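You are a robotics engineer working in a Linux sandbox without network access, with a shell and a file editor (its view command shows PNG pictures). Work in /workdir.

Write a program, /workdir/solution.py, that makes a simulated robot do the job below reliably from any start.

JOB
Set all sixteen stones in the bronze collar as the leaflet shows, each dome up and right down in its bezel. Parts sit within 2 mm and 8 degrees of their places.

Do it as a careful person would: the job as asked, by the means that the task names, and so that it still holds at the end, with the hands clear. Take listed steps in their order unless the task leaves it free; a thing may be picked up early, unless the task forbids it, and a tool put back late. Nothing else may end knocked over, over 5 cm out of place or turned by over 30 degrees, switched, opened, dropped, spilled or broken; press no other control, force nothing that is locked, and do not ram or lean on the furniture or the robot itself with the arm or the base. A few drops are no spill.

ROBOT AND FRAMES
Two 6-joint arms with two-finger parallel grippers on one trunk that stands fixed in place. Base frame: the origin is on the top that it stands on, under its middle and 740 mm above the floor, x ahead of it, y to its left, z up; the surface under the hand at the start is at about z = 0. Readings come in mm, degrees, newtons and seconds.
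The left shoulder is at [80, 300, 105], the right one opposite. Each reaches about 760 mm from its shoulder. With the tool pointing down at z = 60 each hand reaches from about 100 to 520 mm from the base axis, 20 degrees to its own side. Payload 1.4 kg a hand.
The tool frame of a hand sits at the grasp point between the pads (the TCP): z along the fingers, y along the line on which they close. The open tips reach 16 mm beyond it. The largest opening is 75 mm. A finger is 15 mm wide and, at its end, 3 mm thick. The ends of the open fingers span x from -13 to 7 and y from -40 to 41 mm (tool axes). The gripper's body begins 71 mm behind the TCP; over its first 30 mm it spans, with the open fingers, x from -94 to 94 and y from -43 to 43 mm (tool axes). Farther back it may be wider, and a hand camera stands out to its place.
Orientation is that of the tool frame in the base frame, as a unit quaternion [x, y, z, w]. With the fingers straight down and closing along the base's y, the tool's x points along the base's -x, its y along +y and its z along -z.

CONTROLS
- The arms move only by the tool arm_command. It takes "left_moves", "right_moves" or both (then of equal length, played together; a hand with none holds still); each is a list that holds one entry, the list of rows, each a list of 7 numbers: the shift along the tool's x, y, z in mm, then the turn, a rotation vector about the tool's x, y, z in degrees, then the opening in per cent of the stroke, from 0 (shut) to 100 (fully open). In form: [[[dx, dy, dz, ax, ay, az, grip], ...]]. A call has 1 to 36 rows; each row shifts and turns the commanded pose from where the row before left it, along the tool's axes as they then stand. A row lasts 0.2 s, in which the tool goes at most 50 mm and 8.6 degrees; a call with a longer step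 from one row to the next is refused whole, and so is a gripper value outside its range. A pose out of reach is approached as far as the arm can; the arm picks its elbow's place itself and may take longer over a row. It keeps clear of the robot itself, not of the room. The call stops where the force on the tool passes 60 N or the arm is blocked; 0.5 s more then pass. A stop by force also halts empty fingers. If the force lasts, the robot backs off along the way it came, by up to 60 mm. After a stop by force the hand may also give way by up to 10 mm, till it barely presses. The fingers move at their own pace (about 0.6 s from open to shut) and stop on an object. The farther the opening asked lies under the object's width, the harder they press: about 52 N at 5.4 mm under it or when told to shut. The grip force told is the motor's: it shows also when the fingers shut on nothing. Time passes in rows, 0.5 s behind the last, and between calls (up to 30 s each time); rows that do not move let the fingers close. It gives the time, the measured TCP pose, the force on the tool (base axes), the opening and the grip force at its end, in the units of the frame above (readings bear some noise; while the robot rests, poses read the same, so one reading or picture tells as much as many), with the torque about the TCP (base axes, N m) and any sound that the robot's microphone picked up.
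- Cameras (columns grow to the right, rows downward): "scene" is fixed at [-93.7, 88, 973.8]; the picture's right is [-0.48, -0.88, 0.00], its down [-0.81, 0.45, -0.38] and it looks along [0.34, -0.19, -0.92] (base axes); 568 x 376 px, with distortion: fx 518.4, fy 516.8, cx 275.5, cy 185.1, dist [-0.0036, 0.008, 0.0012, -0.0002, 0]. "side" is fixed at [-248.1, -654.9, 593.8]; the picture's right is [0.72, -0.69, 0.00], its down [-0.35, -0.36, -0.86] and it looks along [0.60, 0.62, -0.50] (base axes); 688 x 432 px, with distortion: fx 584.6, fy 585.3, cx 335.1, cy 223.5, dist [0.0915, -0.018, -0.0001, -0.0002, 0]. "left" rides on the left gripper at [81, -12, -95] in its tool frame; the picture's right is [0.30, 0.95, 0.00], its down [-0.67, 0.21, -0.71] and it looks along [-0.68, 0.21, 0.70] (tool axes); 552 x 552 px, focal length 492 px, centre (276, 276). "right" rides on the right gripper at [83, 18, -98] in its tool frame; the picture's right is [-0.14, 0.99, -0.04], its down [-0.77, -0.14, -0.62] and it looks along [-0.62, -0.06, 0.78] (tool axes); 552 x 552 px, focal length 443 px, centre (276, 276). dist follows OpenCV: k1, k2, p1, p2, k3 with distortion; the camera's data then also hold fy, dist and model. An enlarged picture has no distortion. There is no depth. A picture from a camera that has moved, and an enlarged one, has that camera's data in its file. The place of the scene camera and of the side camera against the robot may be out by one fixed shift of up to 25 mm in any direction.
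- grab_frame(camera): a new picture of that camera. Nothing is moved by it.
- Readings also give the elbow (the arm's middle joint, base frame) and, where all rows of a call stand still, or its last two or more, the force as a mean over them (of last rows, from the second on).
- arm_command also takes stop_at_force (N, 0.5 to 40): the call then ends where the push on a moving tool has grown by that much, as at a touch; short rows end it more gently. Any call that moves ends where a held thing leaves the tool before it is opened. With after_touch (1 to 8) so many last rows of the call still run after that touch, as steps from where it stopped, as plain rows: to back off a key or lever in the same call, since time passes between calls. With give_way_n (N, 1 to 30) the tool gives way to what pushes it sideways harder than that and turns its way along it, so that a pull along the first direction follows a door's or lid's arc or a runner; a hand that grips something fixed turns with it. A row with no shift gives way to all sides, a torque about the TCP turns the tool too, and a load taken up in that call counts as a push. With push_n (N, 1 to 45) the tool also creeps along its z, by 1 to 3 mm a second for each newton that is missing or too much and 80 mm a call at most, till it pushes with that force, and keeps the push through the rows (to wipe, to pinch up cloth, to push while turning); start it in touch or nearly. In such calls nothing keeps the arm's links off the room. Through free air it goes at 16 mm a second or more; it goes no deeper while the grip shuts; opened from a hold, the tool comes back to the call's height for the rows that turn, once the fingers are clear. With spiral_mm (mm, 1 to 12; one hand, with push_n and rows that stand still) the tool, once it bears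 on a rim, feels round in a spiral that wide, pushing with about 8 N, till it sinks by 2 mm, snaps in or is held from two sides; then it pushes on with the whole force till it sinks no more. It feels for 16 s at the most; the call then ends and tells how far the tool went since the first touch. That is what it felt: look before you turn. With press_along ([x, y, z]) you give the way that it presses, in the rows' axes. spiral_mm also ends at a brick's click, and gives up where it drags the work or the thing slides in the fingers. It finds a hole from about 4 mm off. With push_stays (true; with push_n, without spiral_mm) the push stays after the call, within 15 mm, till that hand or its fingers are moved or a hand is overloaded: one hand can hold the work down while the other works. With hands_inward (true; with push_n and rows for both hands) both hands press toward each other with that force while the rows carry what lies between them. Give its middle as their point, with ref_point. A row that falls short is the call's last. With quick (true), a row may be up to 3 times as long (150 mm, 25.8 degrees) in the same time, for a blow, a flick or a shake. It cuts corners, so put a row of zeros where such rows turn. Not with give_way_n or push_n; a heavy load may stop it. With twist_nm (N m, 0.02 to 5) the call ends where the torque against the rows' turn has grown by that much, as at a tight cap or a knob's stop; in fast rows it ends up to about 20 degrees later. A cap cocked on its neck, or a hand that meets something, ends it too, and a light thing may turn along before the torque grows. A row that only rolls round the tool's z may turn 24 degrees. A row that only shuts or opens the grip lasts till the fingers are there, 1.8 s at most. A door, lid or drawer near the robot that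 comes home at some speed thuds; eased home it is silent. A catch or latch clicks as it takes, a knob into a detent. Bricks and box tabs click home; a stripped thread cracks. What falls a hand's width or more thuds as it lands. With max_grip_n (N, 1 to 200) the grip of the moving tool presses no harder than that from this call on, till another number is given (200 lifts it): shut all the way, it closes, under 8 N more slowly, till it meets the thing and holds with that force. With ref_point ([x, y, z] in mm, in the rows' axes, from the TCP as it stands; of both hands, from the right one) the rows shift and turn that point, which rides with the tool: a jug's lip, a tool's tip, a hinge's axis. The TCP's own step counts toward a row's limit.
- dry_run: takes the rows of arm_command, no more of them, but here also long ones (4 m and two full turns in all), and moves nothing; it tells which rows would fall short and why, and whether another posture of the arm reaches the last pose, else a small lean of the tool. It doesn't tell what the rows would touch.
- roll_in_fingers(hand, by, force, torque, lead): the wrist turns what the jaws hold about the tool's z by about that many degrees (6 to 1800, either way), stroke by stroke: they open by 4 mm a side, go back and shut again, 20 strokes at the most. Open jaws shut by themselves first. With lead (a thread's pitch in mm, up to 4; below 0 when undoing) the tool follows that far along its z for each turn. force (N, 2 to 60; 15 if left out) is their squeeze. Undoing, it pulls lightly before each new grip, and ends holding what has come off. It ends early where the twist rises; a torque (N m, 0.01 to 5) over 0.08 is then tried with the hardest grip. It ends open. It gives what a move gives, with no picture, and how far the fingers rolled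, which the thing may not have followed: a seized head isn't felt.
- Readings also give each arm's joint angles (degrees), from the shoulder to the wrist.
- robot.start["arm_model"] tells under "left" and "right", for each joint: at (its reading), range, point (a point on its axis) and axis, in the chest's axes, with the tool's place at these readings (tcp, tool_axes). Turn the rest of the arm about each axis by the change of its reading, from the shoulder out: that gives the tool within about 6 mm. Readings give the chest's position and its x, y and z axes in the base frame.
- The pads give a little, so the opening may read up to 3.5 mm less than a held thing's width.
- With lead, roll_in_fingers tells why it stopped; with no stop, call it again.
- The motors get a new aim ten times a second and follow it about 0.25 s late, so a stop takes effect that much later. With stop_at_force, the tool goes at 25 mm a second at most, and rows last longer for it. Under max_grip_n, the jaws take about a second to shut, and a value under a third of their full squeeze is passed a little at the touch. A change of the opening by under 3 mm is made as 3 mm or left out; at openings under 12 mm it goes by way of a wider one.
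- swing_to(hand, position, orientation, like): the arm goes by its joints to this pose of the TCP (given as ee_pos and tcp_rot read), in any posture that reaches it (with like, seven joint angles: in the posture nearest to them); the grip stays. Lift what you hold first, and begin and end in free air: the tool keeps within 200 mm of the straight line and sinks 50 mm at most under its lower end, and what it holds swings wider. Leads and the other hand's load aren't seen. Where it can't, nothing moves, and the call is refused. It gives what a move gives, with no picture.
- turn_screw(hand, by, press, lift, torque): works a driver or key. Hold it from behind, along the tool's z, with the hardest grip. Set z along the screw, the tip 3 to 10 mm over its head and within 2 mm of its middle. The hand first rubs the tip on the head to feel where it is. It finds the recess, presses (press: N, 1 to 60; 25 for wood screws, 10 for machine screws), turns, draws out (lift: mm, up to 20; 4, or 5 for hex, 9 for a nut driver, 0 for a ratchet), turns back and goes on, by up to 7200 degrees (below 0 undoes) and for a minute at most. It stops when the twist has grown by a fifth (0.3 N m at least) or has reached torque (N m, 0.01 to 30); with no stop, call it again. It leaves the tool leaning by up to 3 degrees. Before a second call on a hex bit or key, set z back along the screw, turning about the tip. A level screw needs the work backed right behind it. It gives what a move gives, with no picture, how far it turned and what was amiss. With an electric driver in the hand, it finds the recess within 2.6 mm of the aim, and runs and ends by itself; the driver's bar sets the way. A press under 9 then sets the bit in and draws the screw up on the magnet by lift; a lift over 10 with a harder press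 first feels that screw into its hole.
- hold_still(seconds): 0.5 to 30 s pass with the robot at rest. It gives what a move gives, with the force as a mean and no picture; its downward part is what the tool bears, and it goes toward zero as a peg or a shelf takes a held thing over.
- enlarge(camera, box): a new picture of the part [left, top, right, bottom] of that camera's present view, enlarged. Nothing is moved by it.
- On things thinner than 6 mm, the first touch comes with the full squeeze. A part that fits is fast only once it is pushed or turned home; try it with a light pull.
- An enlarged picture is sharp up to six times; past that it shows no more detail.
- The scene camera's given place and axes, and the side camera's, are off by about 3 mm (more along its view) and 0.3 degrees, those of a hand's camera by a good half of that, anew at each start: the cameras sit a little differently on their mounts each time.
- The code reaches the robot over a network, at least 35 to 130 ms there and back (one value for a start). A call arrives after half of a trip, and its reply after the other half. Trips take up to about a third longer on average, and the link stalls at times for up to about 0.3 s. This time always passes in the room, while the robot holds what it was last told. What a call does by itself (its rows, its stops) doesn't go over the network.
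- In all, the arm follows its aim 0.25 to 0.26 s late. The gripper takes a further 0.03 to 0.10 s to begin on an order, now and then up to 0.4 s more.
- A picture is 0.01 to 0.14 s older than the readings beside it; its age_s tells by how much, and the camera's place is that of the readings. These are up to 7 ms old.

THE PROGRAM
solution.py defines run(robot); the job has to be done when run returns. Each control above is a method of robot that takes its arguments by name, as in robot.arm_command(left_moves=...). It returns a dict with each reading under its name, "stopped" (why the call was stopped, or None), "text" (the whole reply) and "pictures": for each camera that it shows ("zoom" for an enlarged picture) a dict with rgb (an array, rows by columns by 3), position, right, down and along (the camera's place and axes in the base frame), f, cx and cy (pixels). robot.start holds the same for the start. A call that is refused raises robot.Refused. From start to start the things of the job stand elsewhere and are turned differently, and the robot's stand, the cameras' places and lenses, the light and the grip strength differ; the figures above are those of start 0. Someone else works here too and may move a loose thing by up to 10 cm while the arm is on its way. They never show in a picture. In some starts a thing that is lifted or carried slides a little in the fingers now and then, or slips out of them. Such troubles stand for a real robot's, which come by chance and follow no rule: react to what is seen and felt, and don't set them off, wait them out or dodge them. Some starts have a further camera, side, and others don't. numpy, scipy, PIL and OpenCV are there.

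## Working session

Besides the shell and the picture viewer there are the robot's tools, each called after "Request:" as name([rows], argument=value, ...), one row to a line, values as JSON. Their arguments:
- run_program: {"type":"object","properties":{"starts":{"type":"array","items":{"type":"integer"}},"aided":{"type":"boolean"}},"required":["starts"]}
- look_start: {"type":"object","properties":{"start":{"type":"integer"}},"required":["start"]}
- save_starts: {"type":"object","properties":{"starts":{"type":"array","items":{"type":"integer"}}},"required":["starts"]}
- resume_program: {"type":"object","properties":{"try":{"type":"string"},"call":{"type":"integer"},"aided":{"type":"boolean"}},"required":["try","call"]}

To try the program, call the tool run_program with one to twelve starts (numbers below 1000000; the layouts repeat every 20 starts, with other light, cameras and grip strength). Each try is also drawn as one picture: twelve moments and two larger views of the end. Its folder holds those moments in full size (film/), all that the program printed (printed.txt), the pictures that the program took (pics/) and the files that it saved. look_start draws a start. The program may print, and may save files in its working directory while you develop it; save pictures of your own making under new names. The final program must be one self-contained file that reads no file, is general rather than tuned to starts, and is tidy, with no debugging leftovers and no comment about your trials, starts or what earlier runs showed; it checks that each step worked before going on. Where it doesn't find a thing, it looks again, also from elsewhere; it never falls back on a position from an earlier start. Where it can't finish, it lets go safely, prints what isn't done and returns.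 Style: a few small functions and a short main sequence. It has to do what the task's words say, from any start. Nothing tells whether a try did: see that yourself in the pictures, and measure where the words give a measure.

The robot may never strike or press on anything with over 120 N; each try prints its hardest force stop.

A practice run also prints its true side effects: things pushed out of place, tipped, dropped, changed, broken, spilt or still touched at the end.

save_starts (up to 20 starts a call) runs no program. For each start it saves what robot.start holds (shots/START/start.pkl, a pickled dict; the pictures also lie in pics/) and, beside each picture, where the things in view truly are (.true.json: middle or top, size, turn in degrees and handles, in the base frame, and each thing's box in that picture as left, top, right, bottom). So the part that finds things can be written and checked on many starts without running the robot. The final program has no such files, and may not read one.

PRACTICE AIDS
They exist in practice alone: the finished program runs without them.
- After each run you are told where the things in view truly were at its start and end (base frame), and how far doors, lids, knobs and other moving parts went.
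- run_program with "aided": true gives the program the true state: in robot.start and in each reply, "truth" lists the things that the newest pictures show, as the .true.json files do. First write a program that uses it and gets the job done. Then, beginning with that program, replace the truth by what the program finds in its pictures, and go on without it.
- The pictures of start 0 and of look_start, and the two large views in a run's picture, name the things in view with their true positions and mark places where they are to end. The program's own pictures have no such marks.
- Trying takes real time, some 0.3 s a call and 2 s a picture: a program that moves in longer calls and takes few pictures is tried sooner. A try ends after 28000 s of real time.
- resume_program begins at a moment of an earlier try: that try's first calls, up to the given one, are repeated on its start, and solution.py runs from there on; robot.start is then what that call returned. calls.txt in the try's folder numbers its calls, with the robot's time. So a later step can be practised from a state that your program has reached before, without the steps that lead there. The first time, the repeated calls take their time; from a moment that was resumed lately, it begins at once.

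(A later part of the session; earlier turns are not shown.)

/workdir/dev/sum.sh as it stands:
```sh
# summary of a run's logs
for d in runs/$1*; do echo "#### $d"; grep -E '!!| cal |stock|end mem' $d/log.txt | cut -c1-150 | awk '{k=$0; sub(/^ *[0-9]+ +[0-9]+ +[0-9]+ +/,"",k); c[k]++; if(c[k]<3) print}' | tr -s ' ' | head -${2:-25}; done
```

```bash
cd /workdir && ls && cat build.sh && wc -l src/*.py && sh dev/sum.sh 026 40
```

```text
bak
build.sh
dev
out
pics
runs
shots
solution.py
src
start0
cd /workdir && cat src/p*.py > dev/core.py
  154 src/p0_geometry.py
   57 src/p1_shapes.py
   62 src/p2_view.py
  220 src/p3_arm.py
  115 src/p4_collar.py
  192 src/p5_scene.py
  157 src/p6_stones.py
  180 src/p7_calibrate.py
  184 src/p8_survey.py
  156 src/p9a_plan.py
  277 src/p9b_handle.py
 1754 total
#### runs/026_start62
 130 143 10 cal 1.0 (369.6 -96.2 28.2 t0 h-90) [array([ 0.98, 1.27, -0.36]), array([-1.57, 0.61, -1.79])] (26, 0.77)
 545 811 114 stock 15 trays 2 missing ['lapis']
 810 1065 122 !! NOT SEATED lapis-squa 0.67 fl 0.80 seen 0.71 [-0.1 -0.1 0. 0.3 -0.2 0.1]
 879 1145 124 !! INJECT drop malac-cabo [351.9, -128.4, 84.0]
 879 1145 124 !! TROUBLE set_stone a move ended early: the held thing left the tool
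1166 1524 150 !! INJECT drop turqu-drop [244.5, -245.5, 64.9]
1166 1524 150 !! TROUBLE set_stone a move ended early: the held thing left the tool
1340 1748 161 !! TROUBLE pick the fingers did not get round the stone
1500 1930 169 !! INJECT slide [-2.38 2.13 -3.19]
1630 2020 173 !! INJECT drop carne-oval [311.5, -119.0, 86.6]
1797 2221 181 end mem 354
#### runs/026_start63
 130 138 9 cal 1.055 (371.1 -20.5 26.9 t0 h-89) [array([ 0.63, -0.49, 0.25]), array([-0.88, 0.53, -2.69])] (26, 0.7)
 563 828 109 stock 16 trays 2 missing []
 688 972 113 !! INJECT drop amber-squa [308.2, 64.5, 84.1]
 688 972 113 !! TROUBLE set_stone a move ended early: the held thing left the tool
 790 1102 117 !! INJECT drop amber-squa [266.5, 262.7, 46.7]
 790 1102 117 !! TROUBLE put_down a move ended early: the held thing left the tool
 904 1237 121 !! INJECT drop lapis-squa [336.0, -57.2, 73.3]
 904 1237 121 !! TROUBLE set_stone a move ended early: the held thing left the tool
1054 1410 129 !! TROUBLE pick the fingers did not get round the stone
1174 1562 142 !! INJECT drop turqu-drop [260.5, 16.3, 84.3]
1192 1591 146 !! TROUBLE advance the stone can't be reached
1209 1613 149 !! TROUBLE advance the stone can't be reached
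1287 1717 165 !! NOT SEATED turqu-drop 0.03 fl -0.05 seen 0.51 [-0. -0. 0. 0. -0. -0.]
1292 1723 165 !! NOT SEATED turqu-drop 0.05 fl -0.05 seen 0.54 [-0.1 -0. 0. -0. 0. -0.1]
1298 1733 165 !! NOT SEATED turqu-drop 0.06 fl -0.04 seen 0.61 [-0.3 0.2 -0. 0.1 0.2 0.4]
1302 1737 166 !! UNSET
1426 1901 193 !! NOT SEATED turqu-drop 0.03 fl -0.05 seen 0.56 [-0. 0. 0. 0. 0. -0.]
1431 1908 193 !! NOT SEATED turqu-drop 0.08 fl -0.03 seen 0.64 [ 0.1 -0.1 -0.1 0. 0.1 -0.1]
1436 1917 193 !! NOT SEATED turqu-drop 0.04 fl -0.06 seen 0.54 [-0. -0.1 0.1 -0.1 0. -0. ]
1440 1920 194 !! UNSET
1598 2133 227 !! NOT SEATED turqu-drop 0.02 fl -0.05 seen 0.56 [ 0. -0. 0. -0. -0. 0.]
1603 2139 227 !! NOT SEATED turqu-drop 0.08 fl -0.02 seen 0.64 [ 0.1 -0.1 -0. 0. 0.1 -0. ]
1608 2148 228 !! NOT SEATED turqu-drop 0.04 fl -0.06 seen 0.54 [-0. -0. 0. -0.1 0. -0. ]
1736 2318 256 !! NOT SEATED turqu-drop 0.03 fl -0.05 seen 0.53 [-0. -0. 0. 0. -0. -0.]
1741 2324 256 !! NOT SEATED turqu-drop 0.04 fl -0.05 seen 0.54 [-0.1 0. 0. -0. 0. -0. ]
1747 2334 257 !! NOT SEATED turqu-drop 0.06 fl -0.05 seen 0.61 [-0.2 0.1 -0. 0.1 0.2 0.4]
1909 2550 293 !! NOT SEATED turqu-drop 0.03 fl -0.06 seen 0.56 [-0. 0.1 0. -0. 0. -0. ]
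1914 2556 293 !! NOT SEATED turqu-drop 0.08 fl -0.03 seen 0.64 [ 0.2 -0.1 -0. 0. 0.1 -0.1]
1919 2565 294 !! NOT SEATED turqu-drop 0.06 fl -0.05 seen 0.54 [-0. -0.1 0.1 -0.1 -0. -0. ]
2047 2738 324 !! NOT SEATED turqu-drop 0.03 fl -0.05 seen 0.56 [-0. 0. 0. -0. 0. -0.]
2052 2744 324 !! NOT SEATED turqu-drop 0.08 fl -0.03 seen 0.64 [ 0.1 -0.1 -0.1 0. 0.1 -0. ]
2057 2753 324 !! NOT SEATED turqu-drop 0.05 fl -0.05 seen 0.54 [-0. -0.1 0.1 -0.1 -0. -0. ]
2098 2812 333 end mem 366
#### runs/026_start67
 130 147 9 cal 0.924 (359.7 -123.1 28.9 t0 h-96) [array([-3.06, -1.79, 2.95]), array([-1.47, -0.72, -3.65])] (26, 0.81)
 633 1028 139 stock 15 trays 2 missing ['malachite']
 647 1045 139 !! INJECT slide [-1.38 -1.26 -8.94]
1005 1492 159 !! INJECT slide [-2.14 0.57 -3.53]
1082 1582 160 !! INJECT slide [ 1.74 -1.91 5.97]
1266 1795 164 !! INJECT slide [-0.86 -0.59 -8.83]
1271 1803 164 !! TROUBLE set_stone a move fell short
1274 1806 164 !! INJECT slide [-0.72 0.83 -7.18]
1281 1810 164 !! INJECT drop carne-oval [279.2, 181.0, 295.8]
1281 1810 164 !! TROUBLE relocate_collar a move ended early: the held thing left the tool
1282 1810 165 !! INJECT slide [ 2.8 1. -8.87]
1489 2063 173 end mem 364
#### runs/026_start68
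 133 136 10 cal 1.068 (355.1 -107.8 30.7 t0 h-91) [array([-1.66, -0.4 , 1.94]), array([-2.76, 0.62, 1.35])] (25, 0.79)
 621 932 121 stock 16 trays 2 missing []
 744 1079 125 !! INJECT slide [-0.94 1.22 -8.36]
 850 1200 128 !! INJECT slide [-0.52 2.01 5.82]
1020 1395 136 !! STOP stopped in row 3 (right hand): the held thing left the tool; the commanded pose is now the measured one
1043 1415 137 !! INJECT drop lapis-larg [239.9, -92.5, 76.9]
1043 1415 137 !! TROUBLE set_stone a move ended early: the held thing left the tool
1166 1551 144 !! INJECT drop turqu-drop [207.0, 28.2, 86.1]
1166 1551 144 !! TROUBLE set_stone a move ended early: the held thing left the tool
1266 1641 150 !! INJECT slide [-2.48 2.27 -9.83]
1274 1651 150 !! TROUBLE set_stone the stone does not go into its bezel
1280 1653 150 !! INJECT drop turqu-drop [258.4, -57.6, 173.1]
1280 1653 150 !! TROUBLE relocate_collar a move ended early: the held thing left the tool
1286 1653 151 !! INJECT drop turqu-drop [260.3, 203.1, 63.6]
1286 1653 151 !! TROUBLE put_down a move ended early: the held thing left the tool
1286 1653 151 !! TROUBLE advance the hand is not free
1443 1875 163 !! INJECT drop malac-drop [259.7, -60.6, 85.6]
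1528 2002 172 !! INJECT drop malac-drop [251.3, 10.8, 76.6]
1528 2002 172 !! TROUBLE put_down a move ended early: the held thing left the tool
1652 2150 182 !! INJECT drop malac-drop [242.8, -79.5, 88.6]
1936 2492 199 !! INJECT drop ameth-oval [336.5, -216.1, 82.8]
1999 2580 204 !! INJECT drop ameth-oval [326.4, -126.5, 87.3]
2108 2741 213 !! INJECT slide [-2.88 2.11 -2.29]
2256 2898 219 end mem 384
#### runs/026_start69
 130 137 9 cal 0.923 (345.9 -100.4 26.6 t0 h-96) [array([ 1.25, -0.37, 0.12]), array([-1.61, 0.16, -0.86])] (25, 0.76)
 636 942 143 stock 16 trays 2 missing []
 738 1039 144 !! INJECT drop amber-squa [288.8, -123.1, 86.4]
 738 1039 144 !! TROUBLE set_stone a move ended early: the held thing left the tool
 813 1141 148 !! INJECT slide [2.84 0.49 5.43]
 996 1346 158 !! INJECT slide [ 0.13 -0.42 -1.48]
1343 1820 183 !! INJECT slide [-2.94 0.74 1.06]
1365 1842 184 !! NOT SEATED turqu-drop 0.71 fl 0.82 seen 0.74 [ 0.2 -0.1 0.1 -0. 0.2 -0.1]
1407 1886 184 !! INJECT drop malac-drop [281.3, -24.7, 69.7]
1407 1886 184 !! TROUBLE set_stone a move ended early: the held thing left the tool
1533 2031 193 !! INJECT drop ameth-oval [321.7, 28.3, 88.2]
1655 2184 200 !! INJECT drop ameth-oval [320.7, 127.9, 79.2]
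1655 2184 200 !! TROUBLE put_down a move ended early: the held thing left the tool
1698 2248 204 !! INJECT drop ameth-oval [305.5, -41.5, 88.2]
1815 2404 212 !! INJECT drop ameth-oval [293.5, -136.5, 86.5]
1843 2450 215 !! TROUBLE pick the fingers did not get round the stone
1851 2460 215 !! relocated (345.9 -100.4 26.6 t0 h-96) (351.3 -96.3 26.6 t0 h-95)
1856 2465 215 !! NOT SEATED ameth-oval 0.06 fl -0.05 seen 0.62 [-0.1 0. -0. 0. 0. 0.1]
1861 2472 216 !! NOT SEATED ameth-oval 0.03 fl -0.06 seen 0.60 [-0. -0. 0. 0. -0. -0.]
1867 2482 216 !! NOT SEATED ameth-oval 0.03 fl -0.05 seen 0.59 [-0. 0. 0. 0. 0. 0.]
1871 2486 216 !! UNSET
1893 2516 219 !! TROUBLE pick the fingers did not get round the stone
1913 2541 223 !! TROUBLE advance the stone can't be reached
1930 2565 227 !! TROUBLE advance the stone can't be reached
2028 2697 242 !! NOT SEATED ameth-oval 0.04 fl -0.05 seen 0.57 [-0. -0. -0. -0. -0. -0.]
2033 2703 242 !! NOT SEATED ameth-oval 0.05 fl -0.04 seen 0.57 [ 0. -0. -0. -0. -0. -0.]
2038 2712 242 !! NOT SEATED ameth-oval 0.04 fl -0.06 seen 0.60 [ 0. 0. 0. 0. -0. 0.]
2042 2716 243 !! UNSET
2251 2924 251 end mem 377
#### runs/026_start72
 129 134 9 cal 1.075 (289.4 95.2 32.6 t0 h-8) [array([ 0.06, -0.68, 1.49]), array([-0.61, 0.31, -0.4 ])] (25, 1.01)
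 704 1086 165 stock 15 trays 2 missing ['malachite']
 763 1142 166 !! INJECT slide [ 0.94 -2.31 -2.6 ]
 805 1188 167 !! INJECT drop amber-squa [297.1, -67.3, 84.6]
 805 1188 167 !! TROUBLE set_stone a move ended early: the held thing left the tool
 882 1283 171 !! INJECT drop lapis-squa [226.9, 28.7, 80.5]
 882 1283 171 !! TROUBLE set_stone a move ended early: the held thing left the tool
1051 1500 189 !! STOP stopped in row 3 (left hand): the held thing left the tool; the commanded pose is now the measured one
1114 1566 191 !! INJECT slide [-1.03 -0.7 1.64]
1352 1796 197 !! NOT SEATED malac-drop 0.29 fl 0.22 seen 0.70 [ 0.1 0. 0. -0. 0.1 -0.2]
1604 2051 204 !! INJECT slide [-1.98 0.24 -2.33]
1623 2076 207 !! relocated (289.4 95.2 32.6 t0 h-8) (290.8 98.7 32.6 t0 h-8)
1700 2152 208 !! TROUBLE set_stone the stone does not go into its bezel
1703 2154 208 !! INJECT slide [ 0.53 -1.54 -8.41]
1714 2165 209 !! INJECT drop carne-oval [262.7, 79.0, 197.3]
1714 2165 209 !! TROUBLE relocate_collar a move ended early: the held thing left the tool
1764 2227 212 !! INJECT slide [-0.2 -1.96 -4.78]
1825 2301 215 !! relocated (290.8 98.7 32.6 t0 h-8) (289.0 94.0 32.6 t0 h-8)
1887 2348 217 end mem 394
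#### runs/026_start75
 128 134 9 cal 1.061 (265.6 39.0 28.0 t0 h-1) [array([2.13, 0.67, 0.33]), array([-2.72, 1.54, 1.16])] (26, 0.76)
 534 803 103 stock 16 trays 2 missing []
 592 857 105 !! INJECT drop amber-squa [227.9, -16.5, 74.4]
 592 857 105 !! TROUBLE set_stone a move ended early: the held thing left the tool
 672 951 111 !! NOT SEATED amber-squa 0.79 fl 0.92 seen 0.60 [-0.3 -0.1 0.2 0.3 0.1 0.3]
 814 1076 115 !! INJECT drop lapis-squa [270.0, 50.7, 67.3]
 814 1076 115 !! TROUBLE set_stone a move ended early: the held thing left the tool
1035 1287 122 !! INJECT drop lapis-larg [256.4, 2.6, 88.8]
1108 1378 127 !! INJECT slide [-1.49 1.81 -0.55]
1243 1456 129 !! INJECT slide [ 2.12 2.24 -8.93]
1330 1554 130 !! INJECT drop carne-oval [170.0, -9.7, 86.1]
1432 1664 135 !! INJECT slide [-2.43 -0.13 -2.94]
1473 1707 137 !! INJECT drop carne-oval [226.6, -100.2, 82.8]
1546 1784 140 !! INJECT slide [-0.1 1.81 -5.47]
1662 1913 144 !! INJECT drop ameth-oval [368.8, -32.5, 82.0]
1855 2125 154 end mem 358
#### runs/026_start78
 142 154 11 cal 0.939 (308.2 -90.8 30.8 t0 h-89) [array([-0.53, 0.92, -0.42]), array([-0.53, -0.89, 0.72])] (26, 0.66)
 531 803 101 stock 16 trays 2 missing []
 693 1002 106 !! INJECT slide [-0.77 -2.41 -6.17]
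 813 1128 108 !! INJECT drop malac-cabo [289.3, -159.6, 91.9]
 813 1128 108 !! TROUBLE put_down a move ended early: the held thing left the tool
1034 1405 122 !! INJECT drop turqu-drop [313.1, -313.7, 90.4]
1034 1405 122 !! TROUBLE put_down a move ended early: the held thing left the tool
1256 1691 132 !! INJECT slide [0.33 2.81 9.11]
1441 1857 136 end mem 345
```

```bash
cd /workdir && cat src/p9b_handle.py
```

```text
# ---------------------------------------------------------------- handling stones

GRIP_FORCE = 25
SEATED_FIT, SEAT_PLAY = 0.47, 1.4


def spot_stone(scene, arm, stone, expected, guesses, sigma):
    """A stone's fit in one close view; the guesses at how it has moved, and sigma, are in the tool's axes."""
    sighting = sight(scene, arm, stone.kind, expected[:3, 3])
    tool = sighting.view.tool
    expected = tool @ stone.pose if stone is arm.load else expected
    pivot = pose(tool[:3, :3], apply(expected, (0, stone.cut.waist * scene.scale, 0)))
    local = inv(pivot) @ expected
    body = apply(local, scene.body(stone.cut))
    fits = [refine([sighting], body, pivot @ guess, sigma, 0.01, (1.6, 1.2, 0.8, 0.8)) for guess in guesses]
    best = max(fits, key=lambda fit: fit.score - 0.02 * np.linalg.norm(twist(inv(pivot) @ fit.pose)))
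    return Fit(inv(tool) @ best.pose @ local, best.score, best.seen)


def holding(arm):
    return arm.opening == 0 and arm.read("width") > 8


def check_load(scene, arm):
    """See how the stone sits between the pads, along which it may have slid or turned."""
    if not holding(arm):
        raise Trouble("the stone is not in the fingers")
    across = unit(np.cross((arm.load.pose - arm.eye)[:3, 3], (0, 1, 0)))
    guesses = [shift(*slide * across) @ turn(Y, pitch) for slide in (-4, -2.3, -1, 0, 1, 2.3, 4) for pitch in (-12, 0, 12)]
    spin = 0.7 if arm.load.cut in (SQUARE, HEXAGON) else 3
    fit = spot_stone(scene, arm, arm.load, arm.tool() @ arm.load.pose, guesses, (0.6, 0.2, 0.6, 0.5, 1.2, spin))
    if fit.score > GOOD_FIT:
        arm.load.pose = fit.pose


def pick(scene, move):
    arm, stone, grip = move.arm, move.stone, move.hold.tool
    arm.set_opening(move.hold.width + PICK_GAP)
    scene.last_handled = stone.pose[:3, 3]
    try:
        travel(scene, arm, backed_off(stone.pose @ grip, HOVER))
    finally:
        scene.stones.remove(stone)
    guesses = [shift(*step, 0) for step in grid(*[(-3.2, -1.5, 0, 1.5, 3.2)] * 2)]
    fit = spot_stone(scene, arm, stone, stone.pose, guesses, (1.2, 1.2, 0.4, 1, 1, 2))
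    if fit.seen > 0.4:
        if fit.score < GOOD_FIT:
            raise Trouble("the stone no longer lies as it did")
        stone.pose = arm.tool() @ fit.pose
    arm.settle(backed_off(stone.pose @ grip, 12), 1.5)
    arm.go(backed_off(stone.pose @ grip, 3), 5)
    if arm.settle(backed_off(stone.pose @ grip, 0.4), 1.0) > 3:
        raise Trouble("the fingers did not get round the stone")
    offset = (inv(arm.tool()) @ stone.pose - inv(grip))[:3, 3] * (1, 0, 1)
    arm.set_opening(0, GRIP_FORCE)
    if not holding(arm) or arm.read("width") > move.hold.width + 3:
        let_go(arm)
        raise Trouble("the fingers missed the stone")
    arm.load = Stone(stone.kind, stone.cut, shift(*offset) @ inv(grip))
    arm.go(shift(0, 0, 30) @ arm.tool(), 8)
    check_load(scene, arm)


def let_go(arm, gap=12.0):
    arm.load = None
    arm.set_opening(arm.read("width") + gap)
    tool = arm.tool()
    with suppress(Trouble):  # The robot may end this move where the stone leaves the fingers.
        arm.go(backed_off(tool, 12), 4)
    arm.go(backed_off(tool, HOVER + 4))


def put_down(scene, arm, bezel=None):
    """Lay the held stone on a free place; with a bezel, so that it is a step nearer to being set."""
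    near = arm.tool()[:3, 3] * (1, 0.5, 0) if bezel else np.array([280, 220 * arm.side, 0])
    helpful = (tool for tool, lying in islice(put_downs(scene, arm, near), 400)
               if bezel and helps(scene, arm.load, lying, bezel))
    for tool in islice(chain(helpful, (tool for tool, _ in put_downs(scene, arm, near))), 12):
        if arm.can_work_at(tool, 45) and reach_posture(scene, arm, arm.solve(backed_off(tool, HOVER))):
            scene.last_handled = (tool @ arm.load.pose)[:3, 3]
            if arm.settle(backed_off(tool, 8), 2.5) > 4:
                raise Trouble("something lies where the stone was to go")
            for height in (2, 0):
                arm.go(backed_off(tool, height), 4)
            let_go(arm)
            return
    raise Trouble("there is no place to put the stone down")


def seen_collar(scene, arm):
    """The collar's pose as this hand's camera sees it from here; the known pose itself if it isn't seen."""
    view = arm.look()
    view.hide(scene.bodies(), 1.5)
    collar, _, share = track_collar(view, scene.collar, scene.scale, (14, 7, 3, 3), 1.0)
    return collar if share > 0.55 else scene.collar


def hover_over(scene, arm, bezel):
    """Carry the held stone over its bezel; give the seat that it is turned for."""
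    cost, seat = best_seat(scene, arm, bezel, inv(arm.load.pose), arm.read("width"), -1.5)
    if cost == math.inf:
        raise Trouble("the stone can't be set as it is held")
    travel(scene, arm, shift(0, 0, HOVER) @ scene.collar @ seat @ inv(arm.load.pose))
    return seat


def seating_pose(scene, arm, collar, seat):
    """The pose of the tool that seats the stone, after a fresh look at how it is held."""
    check_load(scene, arm)
    return pose((scene.collar @ seat)[:3, :3], (collar @ seat)[:3, 3]) @ inv(arm.load.pose)


def lower_into(scene, arm, seat, goal):
    """Lower the stone until it is felt to go in, a little further aside at each try."""
    for attempt, aside in enumerate(((0, 0), (0, 0), (1.5, 0), (-1.5, 0), (0, 1.2), (0, -1.2))):
        arm.go(shift(0, 0, 11) @ goal, 5)
        if arm.settle(shift(0, 0, 8) @ goal, 1.5) > 4:
            break
        goal = seating_pose(scene, arm, seen_collar(scene, arm), seat)
        x, y = goal[:2, :2] @ aside
        arm.settle(shift(x, y, 6) @ goal, 0.8)
        for height in (3, 0, -1.5):
            arm.go(shift(x, y, height) @ goal, 2)
        if arm.tool()[Z, 3] - goal[Z, 3] < 2.4 + 0.2 * attempt:
            return
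    raise Trouble("the stone does not go into its bezel")


def set_stone(scene, arm, bezel):
    seat = hover_over(scene, arm, bezel)
    collar = seen_collar(scene, arm)
    if collar is scene.collar:
        relocate_collar(scene)
        seat = hover_over(scene, arm, bezel)
        collar = seen_collar(scene, arm)
    lower_into(scene, arm, seat, seating_pose(scene, arm, collar, seat))
    scene.last_handled = (collar @ seat)[:3, 3]
    let_go(arm, RELEASE_GAP)
    bezel.filled = True
    arm.set_opening(45)
    if not looks_seated(scene, arm, bezel, seen_collar(scene, arm)):
        examine_bezel(scene, bezel)


def looks_seated(scene, arm, bezel, collar):
    """Whether the outline that shows above the rim is that of a stone which sits dome up and right down."""
    seat, body = collar @ bezel.seat, scene.body(bezel.cut)
    sighting = sight(scene, arm, bezel.kind, seat[:3, 3])
    whole, top = (sighting.view.cover(apply(seat, np.maximum(body, (-99, -99, z))), 2 * sighting.scale) for z in (-99, 1))
    sighting.view.hidden |= whole & ~top
    fit, flipped = (refine([sighting], body, seat @ turn(Y, flip), (0.6, 0.6, 0.6, 2, 2, 2), 0.01) for flip in (0, 180))
    return fit.score > max(SEATED_FIT, flipped.score - 0.1) and distance(fit.pose, seat) < SEAT_PLAY


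def examine_bezel(scene, bezel):
    """Settle a doubt about a set stone from three sides; a stone that isn't seated counts as loose again."""
    point, eyes, verdicts = (scene.collar @ bezel.seat)[:3, 3], [], []
    scene.stones = [stone for stone in scene.stones if stone.kind != bezel.kind or math.dist(stone.pose[:3, 3], point) > 9]
    while len(eyes) < 3 and (arm := face_anew(scene, point, 45, eyes)):
        verdicts.append(looks_seated(scene, arm, bezel, seen_collar(scene, arm)))
    bezel.filled = sum(verdicts) >= 2
    if not bezel.filled:
        inspect(scene, bezel.kind, point)


def recover(scene):
    """After a mishap: get the hand clear, see whether the block has moved, and lay down what is still held."""
    arm = scene.working
    arm.mishaps.append(arm.tool())
    with suppress(Trouble):
        arm.go(arm.tool())
        for _ in range(int((scene.table() + CARRY_HEIGHT - arm.tool()[Z, 3]) / 14)):
            arm.go(backed_off(arm.tool(), 14))
    if arm.load and not holding(arm):
        scene.last_handled, arm.load = (arm.tool() @ arm.load.pose)[:3, 3], None
    with suppress(Trouble):
        relocate_collar(scene)
    if arm.load:
        with suppress(Trouble):
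            put_down(scene, arm)


def advance(scene, bezel):
    """One move toward filling a bezel: set its stone, or else turn it, pass it over, or make room round it."""
    if scene.working.load:
        raise Trouble("the hand is not free")
    if scene.misses(bezel.kind):
        find_again(scene, bezel.kind)
    stones = [stone for stone in scene.stones if (stone.kind, stone.cut) == (bezel.kind, bezel.cut)]
    if not stones:
        raise Lost("the stone was not found")
    first = [stone for stone in scene.stones if distance(stone.pose, scene.collar @ bezel.seat) < 30] or stones
    neighbours = [other for other in scene.stones if any(distance(other.pose, s.pose) < 45 for s in first)]
    fitting = [stone for stone in first if stone in stones]
    for candidates, target, least in ((fitting, bezel, 1), (first, None, 1), (neighbours, None, 1), (first, None, -2)):
        moves = [best_move(scene, stone, stone.pose, target, least=least) for stone in candidates]
        if any(moves):
            move = min(filter(None, moves), key=lambda move: move.cost)
            pick(scene, move)
            if target:
                set_stone(scene, move.arm, bezel)
            else:
                put_down(scene, move.arm, bezel if move.stone in stones else None)
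            return
    scene.stones = [stone for stone in scene.stones if stone not in neighbours]
    scene.last_handled = first[0].pose[:3, 3]
    raise Trouble("the stone can't be reached")


def fill(scene, bezel):
    """Work on a bezel until its stone is set, or else stop the job there."""
    attempts = losses = 0
    while not bezel.filled:
        attempts += 1
        if attempts > 18 or losses > 1:
            raise Trouble(f"a {bezel.kind} {bezel.cut.name} could not be set")
        try:
            if attempts % 8 == 0 and not scene.working.load:
                examine_bezel(scene, bezel)
            else:
                advance(scene, bezel)
        except Trouble as trouble:
            print(f"{bezel.kind} {bezel.cut.name}: {trouble}")
            losses += isinstance(trouble, Lost)
            recover(scene)


def check_collar(scene):
    """Look at all set stones from the left and from the right, and closely at those that leave a doubt."""
    relocate_collar(scene)
    middle, filled, sure = apply(scene.collar, COLLAR_MIDDLE), [b for b in scene.bezels if b.filled], Counter()
    for arm in scene.nearest_arms(np.zeros(3)):
        if any(aim_camera(scene, arm, middle, reach, toward((-0.3, 0.8 * arm.side, 1))) for reach in (340, 280)):
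            collar = seen_collar(scene, arm)
            sure.update(bezel for bezel in filled if looks_seated(scene, arm, bezel, collar))
    for bezel in filled:
        if sure[bezel] < 2:
            examine_bezel(scene, bezel)


def set_all(scene):
    for bezel in scene.bezels:
        fill(scene, bezel)
    check_collar(scene)
    if not all(bezel.filled for bezel in scene.bezels):
        raise Trouble("not all stones are seated")


def withdraw(scene):
    if scene.working.load:
        recover(scene)
    travel(scene, scene.working, parking(scene.working))


def insist(step, scene):
    """Try a step up to three times; tell whether it worked."""
    for _ in range(3):
        try:
            step(scene)
            return True
        except Trouble as trouble:
            print(f"{step.__name__}: {trouble}")
    return False


def make_room(scene):
    for arm in scene.arms[::-1]:
        scene.working = arm
        arm.go(parking(arm), 30)


def run(robot):
    scene = Scene(robot)
    done = all(insist(step, scene) for step in (make_room, calibrate, read_leaflet, take_stock, set_all))
    insist(withdraw, scene)
    left = [f"{bezel.kind} {bezel.cut.name}" for bezel in scene.bezels if not bezel.filled]
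    print("All sixteen stones are set." if done else f"Not done. Not set or not checked: {', '.join(left) or 'all'}.")
```

```bash
cd /workdir && cat src/p0*.py src/p1*.py src/p2*.py src/p3*.py
```

```text
"""Set sixteen stones in the bronze collar as the leaflet shows.

Both arms are calibrated against the collar's outline, the leaflet is read, and each stone
is then found, stood dome up if need be, and lowered into its bezel under the hand's camera.
Lengths are in mm and angles in degrees; poses are 4 x 4 matrices.
"""
import math
from collections import Counter
from contextlib import suppress
from dataclasses import dataclass
from functools import cache, cached_property
from itertools import chain, cycle, islice, product

import cv2
import numpy as np
from scipy import ndimage
from scipy.spatial.transform import Rotation


class Trouble(Exception):
    """A step did not work out."""


class Lost(Trouble):
    """A search of the whole bench did not turn up a stone."""


# ---------------------------------------------------------------- geometry

X, Y, Z = 0, 1, 2
UP = np.array([0.0, 0.0, 1.0])


def pose(rotation, position):
    T = np.eye(4)
    T[:3, :3], T[:3, 3] = rotation, position
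    return T


def shift(x, y, z):
    return np.array([[1, 0, 0, x], [0, 1, 0, y], [0, 0, 1, z], [0, 0, 0, 1.0]])


def turn(axis, angle):
    T, i, j = np.eye(4), (axis + 1) % 3, (axis + 2) % 3
    T[i, i] = T[j, j] = math.cos(math.radians(angle))
    T[j, i] = math.sin(math.radians(angle))
    T[i, j] = -T[j, i]
    return T


def inv(T):
    return pose(T[:3, :3].T, -T[:3, :3].T @ T[:3, 3])


def apply(T, points):
    return np.asarray(points) @ T[:3, :3].T + T[:3, 3]


def twist(T):
    """Shift and rotation vector of a pose."""
    return np.concatenate([T[:3, 3], Rotation.from_matrix(T[:3, :3]).as_rotvec(degrees=True)])


def untwist(v):
    return pose(cv2.Rodrigues(np.radians(np.asarray(v[3:6], float)))[0], v[:3])


def unit(v):
    return v / (np.linalg.norm(v, axis=-1, keepdims=True) + 1e-12)


def angle_between(a, b):
    return np.degrees(np.arccos(np.clip(unit(a) @ unit(b), -1, 1)))


def tilt(T):
    return angle_between(T[:3, Z], UP)


def distance(A, B):
    return np.linalg.norm(A[:3, 3] - B[:3, 3])


def heading(T):
    return math.degrees(math.atan2(T[1, 0], T[0, 0]))


def lifted(points, z=0.0):
    """Points of a plane as points in space."""
    points = np.asarray(points, float)
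    return np.concatenate([points, np.full(points.shape[:-1] + (1,), z)], -1)


def hull(points):
    return cv2.convexHull(np.asarray(points, np.float32))[:, 0].astype(float)


def resample(polygon, count):
    """Evenly spaced points on an anticlockwise polygon, and their outward normals."""
    polygon = np.vstack([polygon, polygon[:1]])
    arc = np.concatenate([[0], np.cumsum(np.linalg.norm(np.diff(polygon[:, :2], axis=0), axis=1))])
    at = (np.arange(count) + np.array([[0.4], [0.5], [0.6]])) * arc[-1] / count
    before, points, after = np.stack([np.interp(at, arc, column) for column in polygon.T], -1)
    return points, unit((after - before)[:, [Y, X]]) * (1, -1)


def ramp(value, zero, one):
    return np.clip((value - zero) / (one - zero), 0, 1)


def grid(*axes):
    return np.array(list(product(*axes)), float)


def box(frame, low, high):
    """An obstacle: the transform into its own axes, and its half size."""
    low, high = np.asarray(low, float), np.asarray(high, float)
    return inv(frame @ shift(*(low + high) / 2)), (high - low) / 2


def bounds(frame, points):
    return box(frame, points.min(0), points.max(0))


def gaps(points, boxes):
    """Distance of each point from the nearest box, negative inside."""
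    frames, halves = (np.array(column) for column in zip(*boxes))
    over = np.abs(frames[:, :3, :3] @ points.T + frames[:, :3, 3:]) - halves[..., None]
    return (np.sqrt(np.square(np.maximum(over, 0)).sum(1)) + np.minimum(over.max(1), 0)).min(0)


def ranges(origin, rays, boxes):
    """How far each ray goes till it meets a box."""
    nearest = np.full(len(rays), 1e4)
    for frame, half in boxes:
        walls = (np.array([[-1], [1]]) * half - apply(frame, origin))[..., None] / (frame[:3, :3] @ rays.T + 1e-9)
        enters, leaves = walls.min(0).max(0), walls.max(0).min(0)
        nearest = np.where((0 < enters) & (enters < np.minimum(leaves, nearest)), enters, nearest)
    return nearest


def jacobian(function, x, step=1e-3):
    value = function(x)
    return value, np.stack([(function(x + step * e) - value) / step for e in np.eye(len(x))], -1)


def newton_step(residual, J, weight, offset, sigma):
    """Weighted Gauss-Newton step under a prior that lies at -offset, with spread sigma."""
    prior = 1 / np.square(sigma)
    return -np.linalg.solve(J.T @ (J * weight[:, None]) + np.diag(prior),
                            J.T @ (weight * residual) + prior * offset)


# ---------------------------------------------------------------- the parts, at scale 1

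def polar(radius, angle):
    """Collar coordinates: the origin is the middle of the neck, and the collar hangs toward -y."""
    return np.stack([radius * np.sin(np.radians(angle)), -radius * np.cos(np.radians(angle))], -1)


def collar_outline():
    outer, inner = np.linspace(-96.9, 96.9, 195), np.linspace(99.8, -99.8, 101)
    return np.vstack([polar(124.84 + 4.95 * np.abs(np.cos(np.pi * outer / SCALLOP)), outer), polar(51.12, inner)])


SCALLOP = 21
COLLAR = collar_outline()
COLLAR_EDGE, COLLAR_NORMAL = map(lifted, resample(COLLAR, 520))
COLLAR_MIDDLE = np.array([0, -55.0, 0])
PAD = np.array([(-137, -140), (137, -140), (137, 34), (-137, 34)])
RIM_HEIGHT = 4.8
HALF_HEIGHT, CHAMFER_WIDTH, CHAMFER_HEIGHT = 7.5, 0.84, 1.07
# Rings of a stone's dome: share of the outline, and height over the stone's middle.
DOME = ((1, 3.72), (0.95, 4.75), (0.85, 5.63), (0.7, 6.28), (0.5, 6.93), (0.25, 7.35))


class Cut:
    """A shape of stone about its middle, with the dome toward +z; it looks the same in so many turns."""

    def __init__(self, name, outline, turns):
        self.name, self.outline, self.turns = name, hull(outline), turns
        self.waist = self.outline[self.outline[:, X] > self.outline[:, X].max() - 0.01, Y].mean()
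        sides = unit(np.roll(self.outline, -1, 0) - self.outline)[:, ::-1] * (1, -1)
        mitres = sides + np.roll(sides, 1, 0)
        foot = self.outline - CHAMFER_WIDTH * mitres / (mitres * sides).sum(1, keepdims=True)
        self.body = np.vstack([lifted(foot, -HALF_HEIGHT), lifted(self.outline, CHAMFER_HEIGHT - HALF_HEIGHT)]
                              + [lifted(self.outline * share, z) for share, z in DOME])


def drop_outline(width, length):
    return np.vstack([(0, length / 2), CIRCLE * width - (0, (length - width) / 2)])


CIRCLE = polar(0.5, np.arange(0, 360, 10))
HEXAGON = Cut("hexagon", polar(9.5, np.arange(30, 360, 60)), 6)
SQUARE = Cut("square", [np.multiply(c, s) for c in ((6.95, 5.5), (5.5, 6.95)) for s in product((1, -1), (1, -1))], 4)
ROUND = Cut("cabochon", CIRCLE * 14.85, 36)
OVAL = Cut("oval", CIRCLE * (15.9, 23.9), 2)
DROP = Cut("drop", drop_outline(17.9, 25.9), 1)
LARGE_DROP = Cut("large drop", drop_outline(22.9, 31.35), 1)

# The leaflet's steps, from the middle of each row outward: cut, radius and angle of the bezels.
STEPS = ((HEXAGON, 67, 0), (SQUARE, 67, 27), (SQUARE, 67, 54), (ROUND, 67, 81), (LARGE_DROP, 105, 0),
         (DROP, 105, 21), (DROP, 105, 42), (OVAL, 105, 63), (OVAL, 105, 84))
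# Hue, its spread, and least saturation of the coloured kinds; howlite is white, the fingers' rubber dark.
KINDS = {"carnelian": (4, 17, 0.55), "amber": (42, 12, 0.56), "malachite": (128, 30, 0.33),
         "turquoise": (181, 22, 0.33), "lapis": (229, 17, 0.42), "amethyst": (273, 25, 0.32)}
HOWLITE, RUBBER = "howlite", "rubber"


# ---------------------------------------------------------------- pictures

def camera_pose(picture):
    axes = np.column_stack([picture["right"], picture["down"], picture["along"]])
    return pose(Rotation.from_matrix(axes).as_matrix(), picture["position"])


def sample(image, uv, outside=0):
    uv = (uv - 0.5).astype(np.float32)
    return cv2.remap(image, uv[..., 0], uv[..., 1], cv2.INTER_LINEAR, borderValue=outside)


class View:
    """A white-balanced picture, its camera's pose, and a mask of what is hidden in it."""

    def __init__(self, picture, camera, white):
        self.rgb = (picture["rgb"] / white).astype(np.float32)
        self.f, self.centre = picture["f"], np.array([picture["cx"], picture["cy"]])
        self.camera = camera
        self.hidden = np.zeros(self.rgb.shape[:2], np.uint8)

    def project(self, points, camera=None):
        camera = self.camera if camera is None else camera
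        local = (np.asarray(points) - camera[:3, 3]) @ camera[:3, :3]
        return local[..., :2] / np.maximum(local[..., 2:], 1) * self.f + self.centre

    def ray(self, uv):
        return unit(lifted((np.asarray(uv) - self.centre) / self.f, 1) @ self.camera[:3, :3].T)

    def at_height(self, uv, z):
        ray = self.ray(uv)
        return self.camera[:3, 3] + ray * (z - self.camera[Z, 3]) / np.minimum(ray[..., 2:], -1e-3)

    def px_per_mm(self, point):
        return self.f / max(1.0, (point - self.camera[:3, 3]) @ self.camera[:3, Z])

    def cover(self, points, margin=0):
        """Mask of a convex body, grown by a margin in pixels."""
        corners = np.clip(hull(self.project(points)), -2e4, 2e4).astype(np.int32)
        mask = cv2.fillConvexPoly(np.zeros_like(self.hidden), corners, 1)
        return cv2.polylines(mask, [corners], True, 1, 1 + 2 * int(margin))

    def hide(self, bodies, margin):
        for body in bodies:
            self.hidden |= self.cover(body, margin * self.px_per_mm(body[0]))

    def hide_boxes(self, boxes, within=5e3, above=-1e3):
        """Hide those parts of the boxes that lie within a range of the camera and above a height."""
        rows, columns = self.hidden.shape
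        rays = self.ray(grid(np.arange(0.5, 92) * rows / 92, np.arange(0.5, 92) * columns / 92)[:, ::-1])
        reach = ranges(self.camera[:3, 3], rays, boxes)
        mask = (reach < within) & (self.camera[Z, 3] + reach * rays[:, Z] > above)
        self.hidden |= cv2.resize(cv2.dilate(mask.reshape(92, 92).astype(np.uint8), None), (columns, rows))

    def shows(self, uv):
        return sample(self.hidden, uv, outside=1) == 0

    def flatten(self, image, plane, xs, ys):
        """The image as it lies on a plane; rows run along ys and columns along xs."""
        return sample(image, self.project(apply(plane, lifted(np.dstack(np.meshgrid(xs, ys))))))


# ---------------------------------------------------------------- the arms

UPPER_ARM, FOREARM, WRIST_DROP = 264.0, (245.0, 60.0), 74.0
DOWN = turn(Y, 180)
WRIST_TO_TOOL = shift(-44, 0, -166.3) @ DOWN
JOINT_LOW = np.array([-135, -75, 24, -84, 8, -114])
JOINT_HIGH = np.array([150, 105, 171, 85, 172, 114])
BASE_PLAY = 0.11
FRICTION_LAG = np.array([0.14, 0.18, 0.23, 0.18, 0.14, 0.17])
FORCE_LIMIT = 32
STROKE = 75.0
TIP = 16.0
# A finger from its tip up: z, least x, greatest x and thickness, in the tool's axes.
FINGER = ((16, -5, 7, 2.7), (-6, -30, 7, 7), (-50, -90, 10, 28), (-72, -90, 10, 28))


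def link_frames(side, q):
    """Frames of the hand's pitch link and of the tool; side is 1 for the left arm, else -1."""
    pitch = (shift(60, 300 * side, 105) @ turn(Z, -side * q[0]) @ shift(20, 0, 0) @ turn(Y, q[1])
             @ shift(0, 0, UPPER_ARM) @ turn(Y, q[2] - 90) @ shift(FOREARM[0], 0, FOREARM[1])
             @ turn(Y, q[3] - 90) @ shift(0, 0, -WRIST_DROP))
    return pitch, pitch @ turn(X, side * (q[4] - 90)) @ turn(Z, side * q[5]) @ WRIST_TO_TOOL


def forward(side, q):
    return link_frames(side, q)[1]


def inverse(side, tool):
    """Joint angles for a tool pose; out of reach, those of the stretched arm."""
    wrist = tool @ inv(WRIST_TO_TOOL)
    x, y, z = wrist[:3, 3] - (60, 300 * side, 105)
    swing = math.degrees(math.atan2(y, x))
    R = turn(Z, -swing) @ wrist
    pitch, lean, roll = math.atan2(R[0, 2], R[2, 2]), math.asin(-R[1, 2]), math.atan2(R[1, 0], R[1, 1])
    out, up = math.hypot(x, y) - 20 + WRIST_DROP * math.sin(pitch), z + WRIST_DROP * math.cos(pitch)
    span, fore = math.hypot(out, up), math.hypot(*FOREARM)
    rise = math.acos(np.clip((UPPER_ARM ** 2 + span ** 2 - fore ** 2) / (2 * UPPER_ARM * span), -1, 1))
    bend = math.acos(np.clip((span ** 2 - UPPER_ARM ** 2 - fore ** 2) / (2 * UPPER_ARM * fore), -1, 1))
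    shoulder, elbow = math.atan2(out, up) - rise, bend + math.atan2(FOREARM[1], FOREARM[0])
    return np.degrees([-side * math.radians(swing), shoulder, elbow, pitch + math.pi - shoulder - elbow,
                       math.pi / 2 + side * lean, side * roll])


def joint_room(q):
    return min((q - JOINT_LOW).min(), (JOINT_HIGH - q).min())


def finger_bodies(width):
    """Convex pieces of the fingers and the palm, in the tool's axes."""
    bodies = [np.array([(x, sign * (width / 2 + out), z) for z, x0, x1, thick in pair
                        for x in (x0, x1) for out in (0, thick)])
              for sign in (1, -1) for pair in zip(FINGER, FINGER[1:])]
    return bodies + [grid((-90, 5), (-45, 45), (-58, -72))]


class Arm:
    """One arm, with a model of how its true pose differs from its readings."""

    # Spread of the errors: base pose, offsets of joints 2 to 6, wrist sag, camera bracket.
    ERROR_SIGMA = np.array([4, 4, 4, 1, 1, 3, 1, 1, 3, 3, 3, 0.6, 0.6, 2.5, 2.5, 2.5, 0.25, 0.25, 0.25])

    def __init__(self, robot, hand):
        self.robot, self.hand, self.side = robot, hand, 1 if hand == "left" else -1
        self.reply = robot.start
        picture = robot.start["pictures"][hand]
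        axes = Rotation.from_matrix(np.transpose(robot.start["arm_model"][hand]["tool_axes"]))
        self.aim = pose(axes.as_matrix(), self.read("ee_pos"))
        self.bracket = inv(self.aim) @ camera_pose(picture)
        self.eye = self.bracket.copy()
        self.white = np.ones(3)
        self.lens = View(picture, self.eye, self.white)
        self.errors = np.zeros(len(self.ERROR_SIGMA))
        self.play = 0.0
        self.opening = STROKE
        self.load = None
        self.rested = True
        self.mishaps = []

    def read(self, name):
        return self.reply[f"{self.hand}_{name}"]

    def reading(self):
        return pose(Rotation.from_quat(self.read("tcp_rot")).as_matrix(), self.read("ee_pos"))

    def joints(self):
        return inverse(self.side, self.reading())

    def faults(self, q, play, errors):
        """The true base's offset, the joints' offsets and the true camera bracket."""
        sag = np.sin(np.radians([q[1] + q[2] + q[3] - 180, q[4] - 90])) * errors[11:13]
        base = shift(60, 300 * self.side, 105)
        offsets = np.array([play, *errors[6:8], *errors[8:10] - sag, errors[10]])
        return base @ untwist(errors) @ inv(base), offsets, self.bracket @ untwist(errors[13:])

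    def camera_at(self, q, play=0.0, errors=None):
        base, offsets, bracket = self.faults(q, play, self.errors if errors is None else errors)
        return base @ forward(self.side, q + offsets) @ bracket

    def tool(self):
        """Where the tool truly is."""
        return self.camera_at(self.joints(), self.play) @ inv(self.eye)

    def solve(self, tool):
        """The joint readings at which the tool truly has this pose."""
        base, offsets, bracket = self.faults(inverse(self.side, tool), 0.0, self.errors)
        q = inverse(self.side, inv(base) @ tool @ self.eye @ inv(bracket))
        return q - self.faults(q - offsets, 0.0, self.errors)[1]

    def line(self, start, goal, step):
        """Joint angles along a straight way on which the hand turns as the joints allow."""
        first, last = forward(self.side, start), forward(self.side, goal)
        count = math.ceil(max(distance(first, last) / step, np.abs(goal - start).max() / 6, 1))
        way = []
        for share in np.arange(1, count + 1) / count:
            q = start + share * (goal - start)
            tool = forward(self.side, q)
            tool[:3, 3] = first[:3, 3] + share * (last - first)[:3, 3]
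            straight = inverse(self.side, tool)
            way.append(np.clip(straight, JOINT_LOW - 2, JOINT_HIGH + 2))
        return way

    def send(self, control, rows, width, **options):
        moves = [[[*map(float, row), float(100 * min(1, width / STROKE))] for row in rows]]
        try:
            return control(**{f"{self.hand}_moves": moves}, **options)
        except self.robot.Refused as refusal:
            raise Trouble(f"a move was refused: {refusal}") from refusal

    def rehearse(self, tools, width):
        rows = [twist(inv(a) @ b) for a, b in zip([self.aim, *tools], tools)]
        return self.send(self.robot.dry_run, rows, width)["text"]

    def can_follow(self, way, width):
        """Whether the robot's guard against touching itself lets the arm go this way."""
        tools = [forward(self.side, q) for q in way[::-math.ceil(len(way) / 36)][::-1]]
        return "fall short" not in self.rehearse(tools, width)

    def can_work_at(self, tool, width):
        """Whether that guard leaves some room to spare at this pose and above it."""
        tool = forward(self.side, self.solve(tool))
        inward = min(np.array([(60, 300 * self.side), (0, 0)]) - tool[:2, 3], key=np.linalg.norm)
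        probes = [shift(*6 * unit(inward), z) @ tool for z in (-2, 30)] if np.linalg.norm(inward) < 225 else []
        return not any("no clear posture" in self.rehearse([probe], width) for probe in probes)

    def play_rows(self, rows, **options):
        before = self.joints()[0]
        self.reply = self.send(self.robot.arm_command, rows, self.opening, **options)
        self.play = np.clip(self.play + before - self.joints()[0], -BASE_PLAY, BASE_PLAY)
        self.rested = False
        if self.reply["stopped"] or "out of reach" in self.reply["text"]:
            self.aim = self.reading()
            raise Trouble(f"a move ended early: {self.reply['stopped'] or 'out of reach'}")

    def rows_along(self, way):
        rows, last = [], self.aim
        for tool in (forward(self.side, q) for q in way):
            step = twist(inv(last) @ tool)
            parts = math.ceil(max(np.linalg.norm(step[:3]) / 48, np.linalg.norm(step[3:]) / 8.4, 1))
            stops = [untwist(step * i / parts) for i in range(parts + 1)]
            rows += [twist(inv(a) @ b) for a, b in zip(stops, stops[1:])]
            last = tool
        return rows

    def follow(self, way):
        """Move through these joint angles; half of what the soft joints leave over is made up in the next move."""
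        lead = FRICTION_LAG * np.tanh(10 * (way[-1] - [self.joints(), *way][-5:][0]))
        rows, force = self.rows_along(np.array([*way, way[-1]]) + lead), np.linalg.norm(self.read("contact_force"))
        for i in range(0, len(rows), 36):
            self.play_rows(rows[i:i + 36])
        miss = twist(inv(forward(self.side, way[-1])) @ self.reading())
        self.aim = forward(self.side, way[-1] + lead) @ untwist(0.5 * miss)
        if np.linalg.norm(miss[:3]) > 25 or np.linalg.norm(miss[3:]) > 7:
            raise Trouble("a move fell short")
        if np.linalg.norm(self.read("contact_force")) > max(FORCE_LIMIT, force):
            raise Trouble("the hand met something")

    def go(self, tool, step=8.0):
        goal = np.clip(self.solve(tool), JOINT_LOW - 2, JOINT_HIGH + 2)
        self.follow(self.line(self.joints(), goal, step))

    def settle(self, tool, within):
        """Go to a pose, and again while the tool rests too far off; tell how far off it ends."""
        for _ in range(3):
            self.go(tool)
            if distance(self.tool(), tool) < within:
                break
        return distance(self.tool(), tool)

    def set_opening(self, width, force=200):
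        self.opening = float(np.clip(width, 0, STROKE))
        self.play_rows(np.zeros((2, 6)), max_grip_n=force)
        return self.read("width")

    def look(self, point=None, radius=0.0):
        """A picture from the hand: all of it, or enlarged round a point."""
        if not self.rested:
            self.reply, self.rested = self.robot.hold_still(seconds=0.5), True
        height, width = self.lens.hidden.shape
        box = [0, 0, width, height]
        if point is not None:
            self.lens.camera = self.tool() @ self.eye
            half = int(np.clip(radius * self.lens.px_per_mm(point), width / 12, min(width, height) / 2))
            u, v = np.clip(self.lens.project(point), half, (width - half, height - half))
            box = [int(u) - half, int(v) - half, int(u) + half, int(v) + half]
        picture = self.robot.enlarge(camera=self.hand, box=box)["pictures"]["zoom"]
        q = inverse(self.side, camera_pose(picture) @ inv(self.bracket))
        view = View(picture, self.camera_at(q, self.play), self.white)
        view.joints, view.play, view.tool = q, self.play, view.camera @ inv(self.eye)
        view.hide([apply(view.tool, body) for body in finger_bodies(self.read("width"))], 1.0)
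        return view

    def sight(self):
        """The line of sight through the half of the picture that is free of the fingers, in the tool's axes."""
        return unit(self.eye[:3, :3] @ (0, -0.26, 1))

    def gazing(self, point, rotation, reach):
        return shift(*point) @ rotation @ shift(*-(self.eye[:3, 3] + reach * self.sight()))
```

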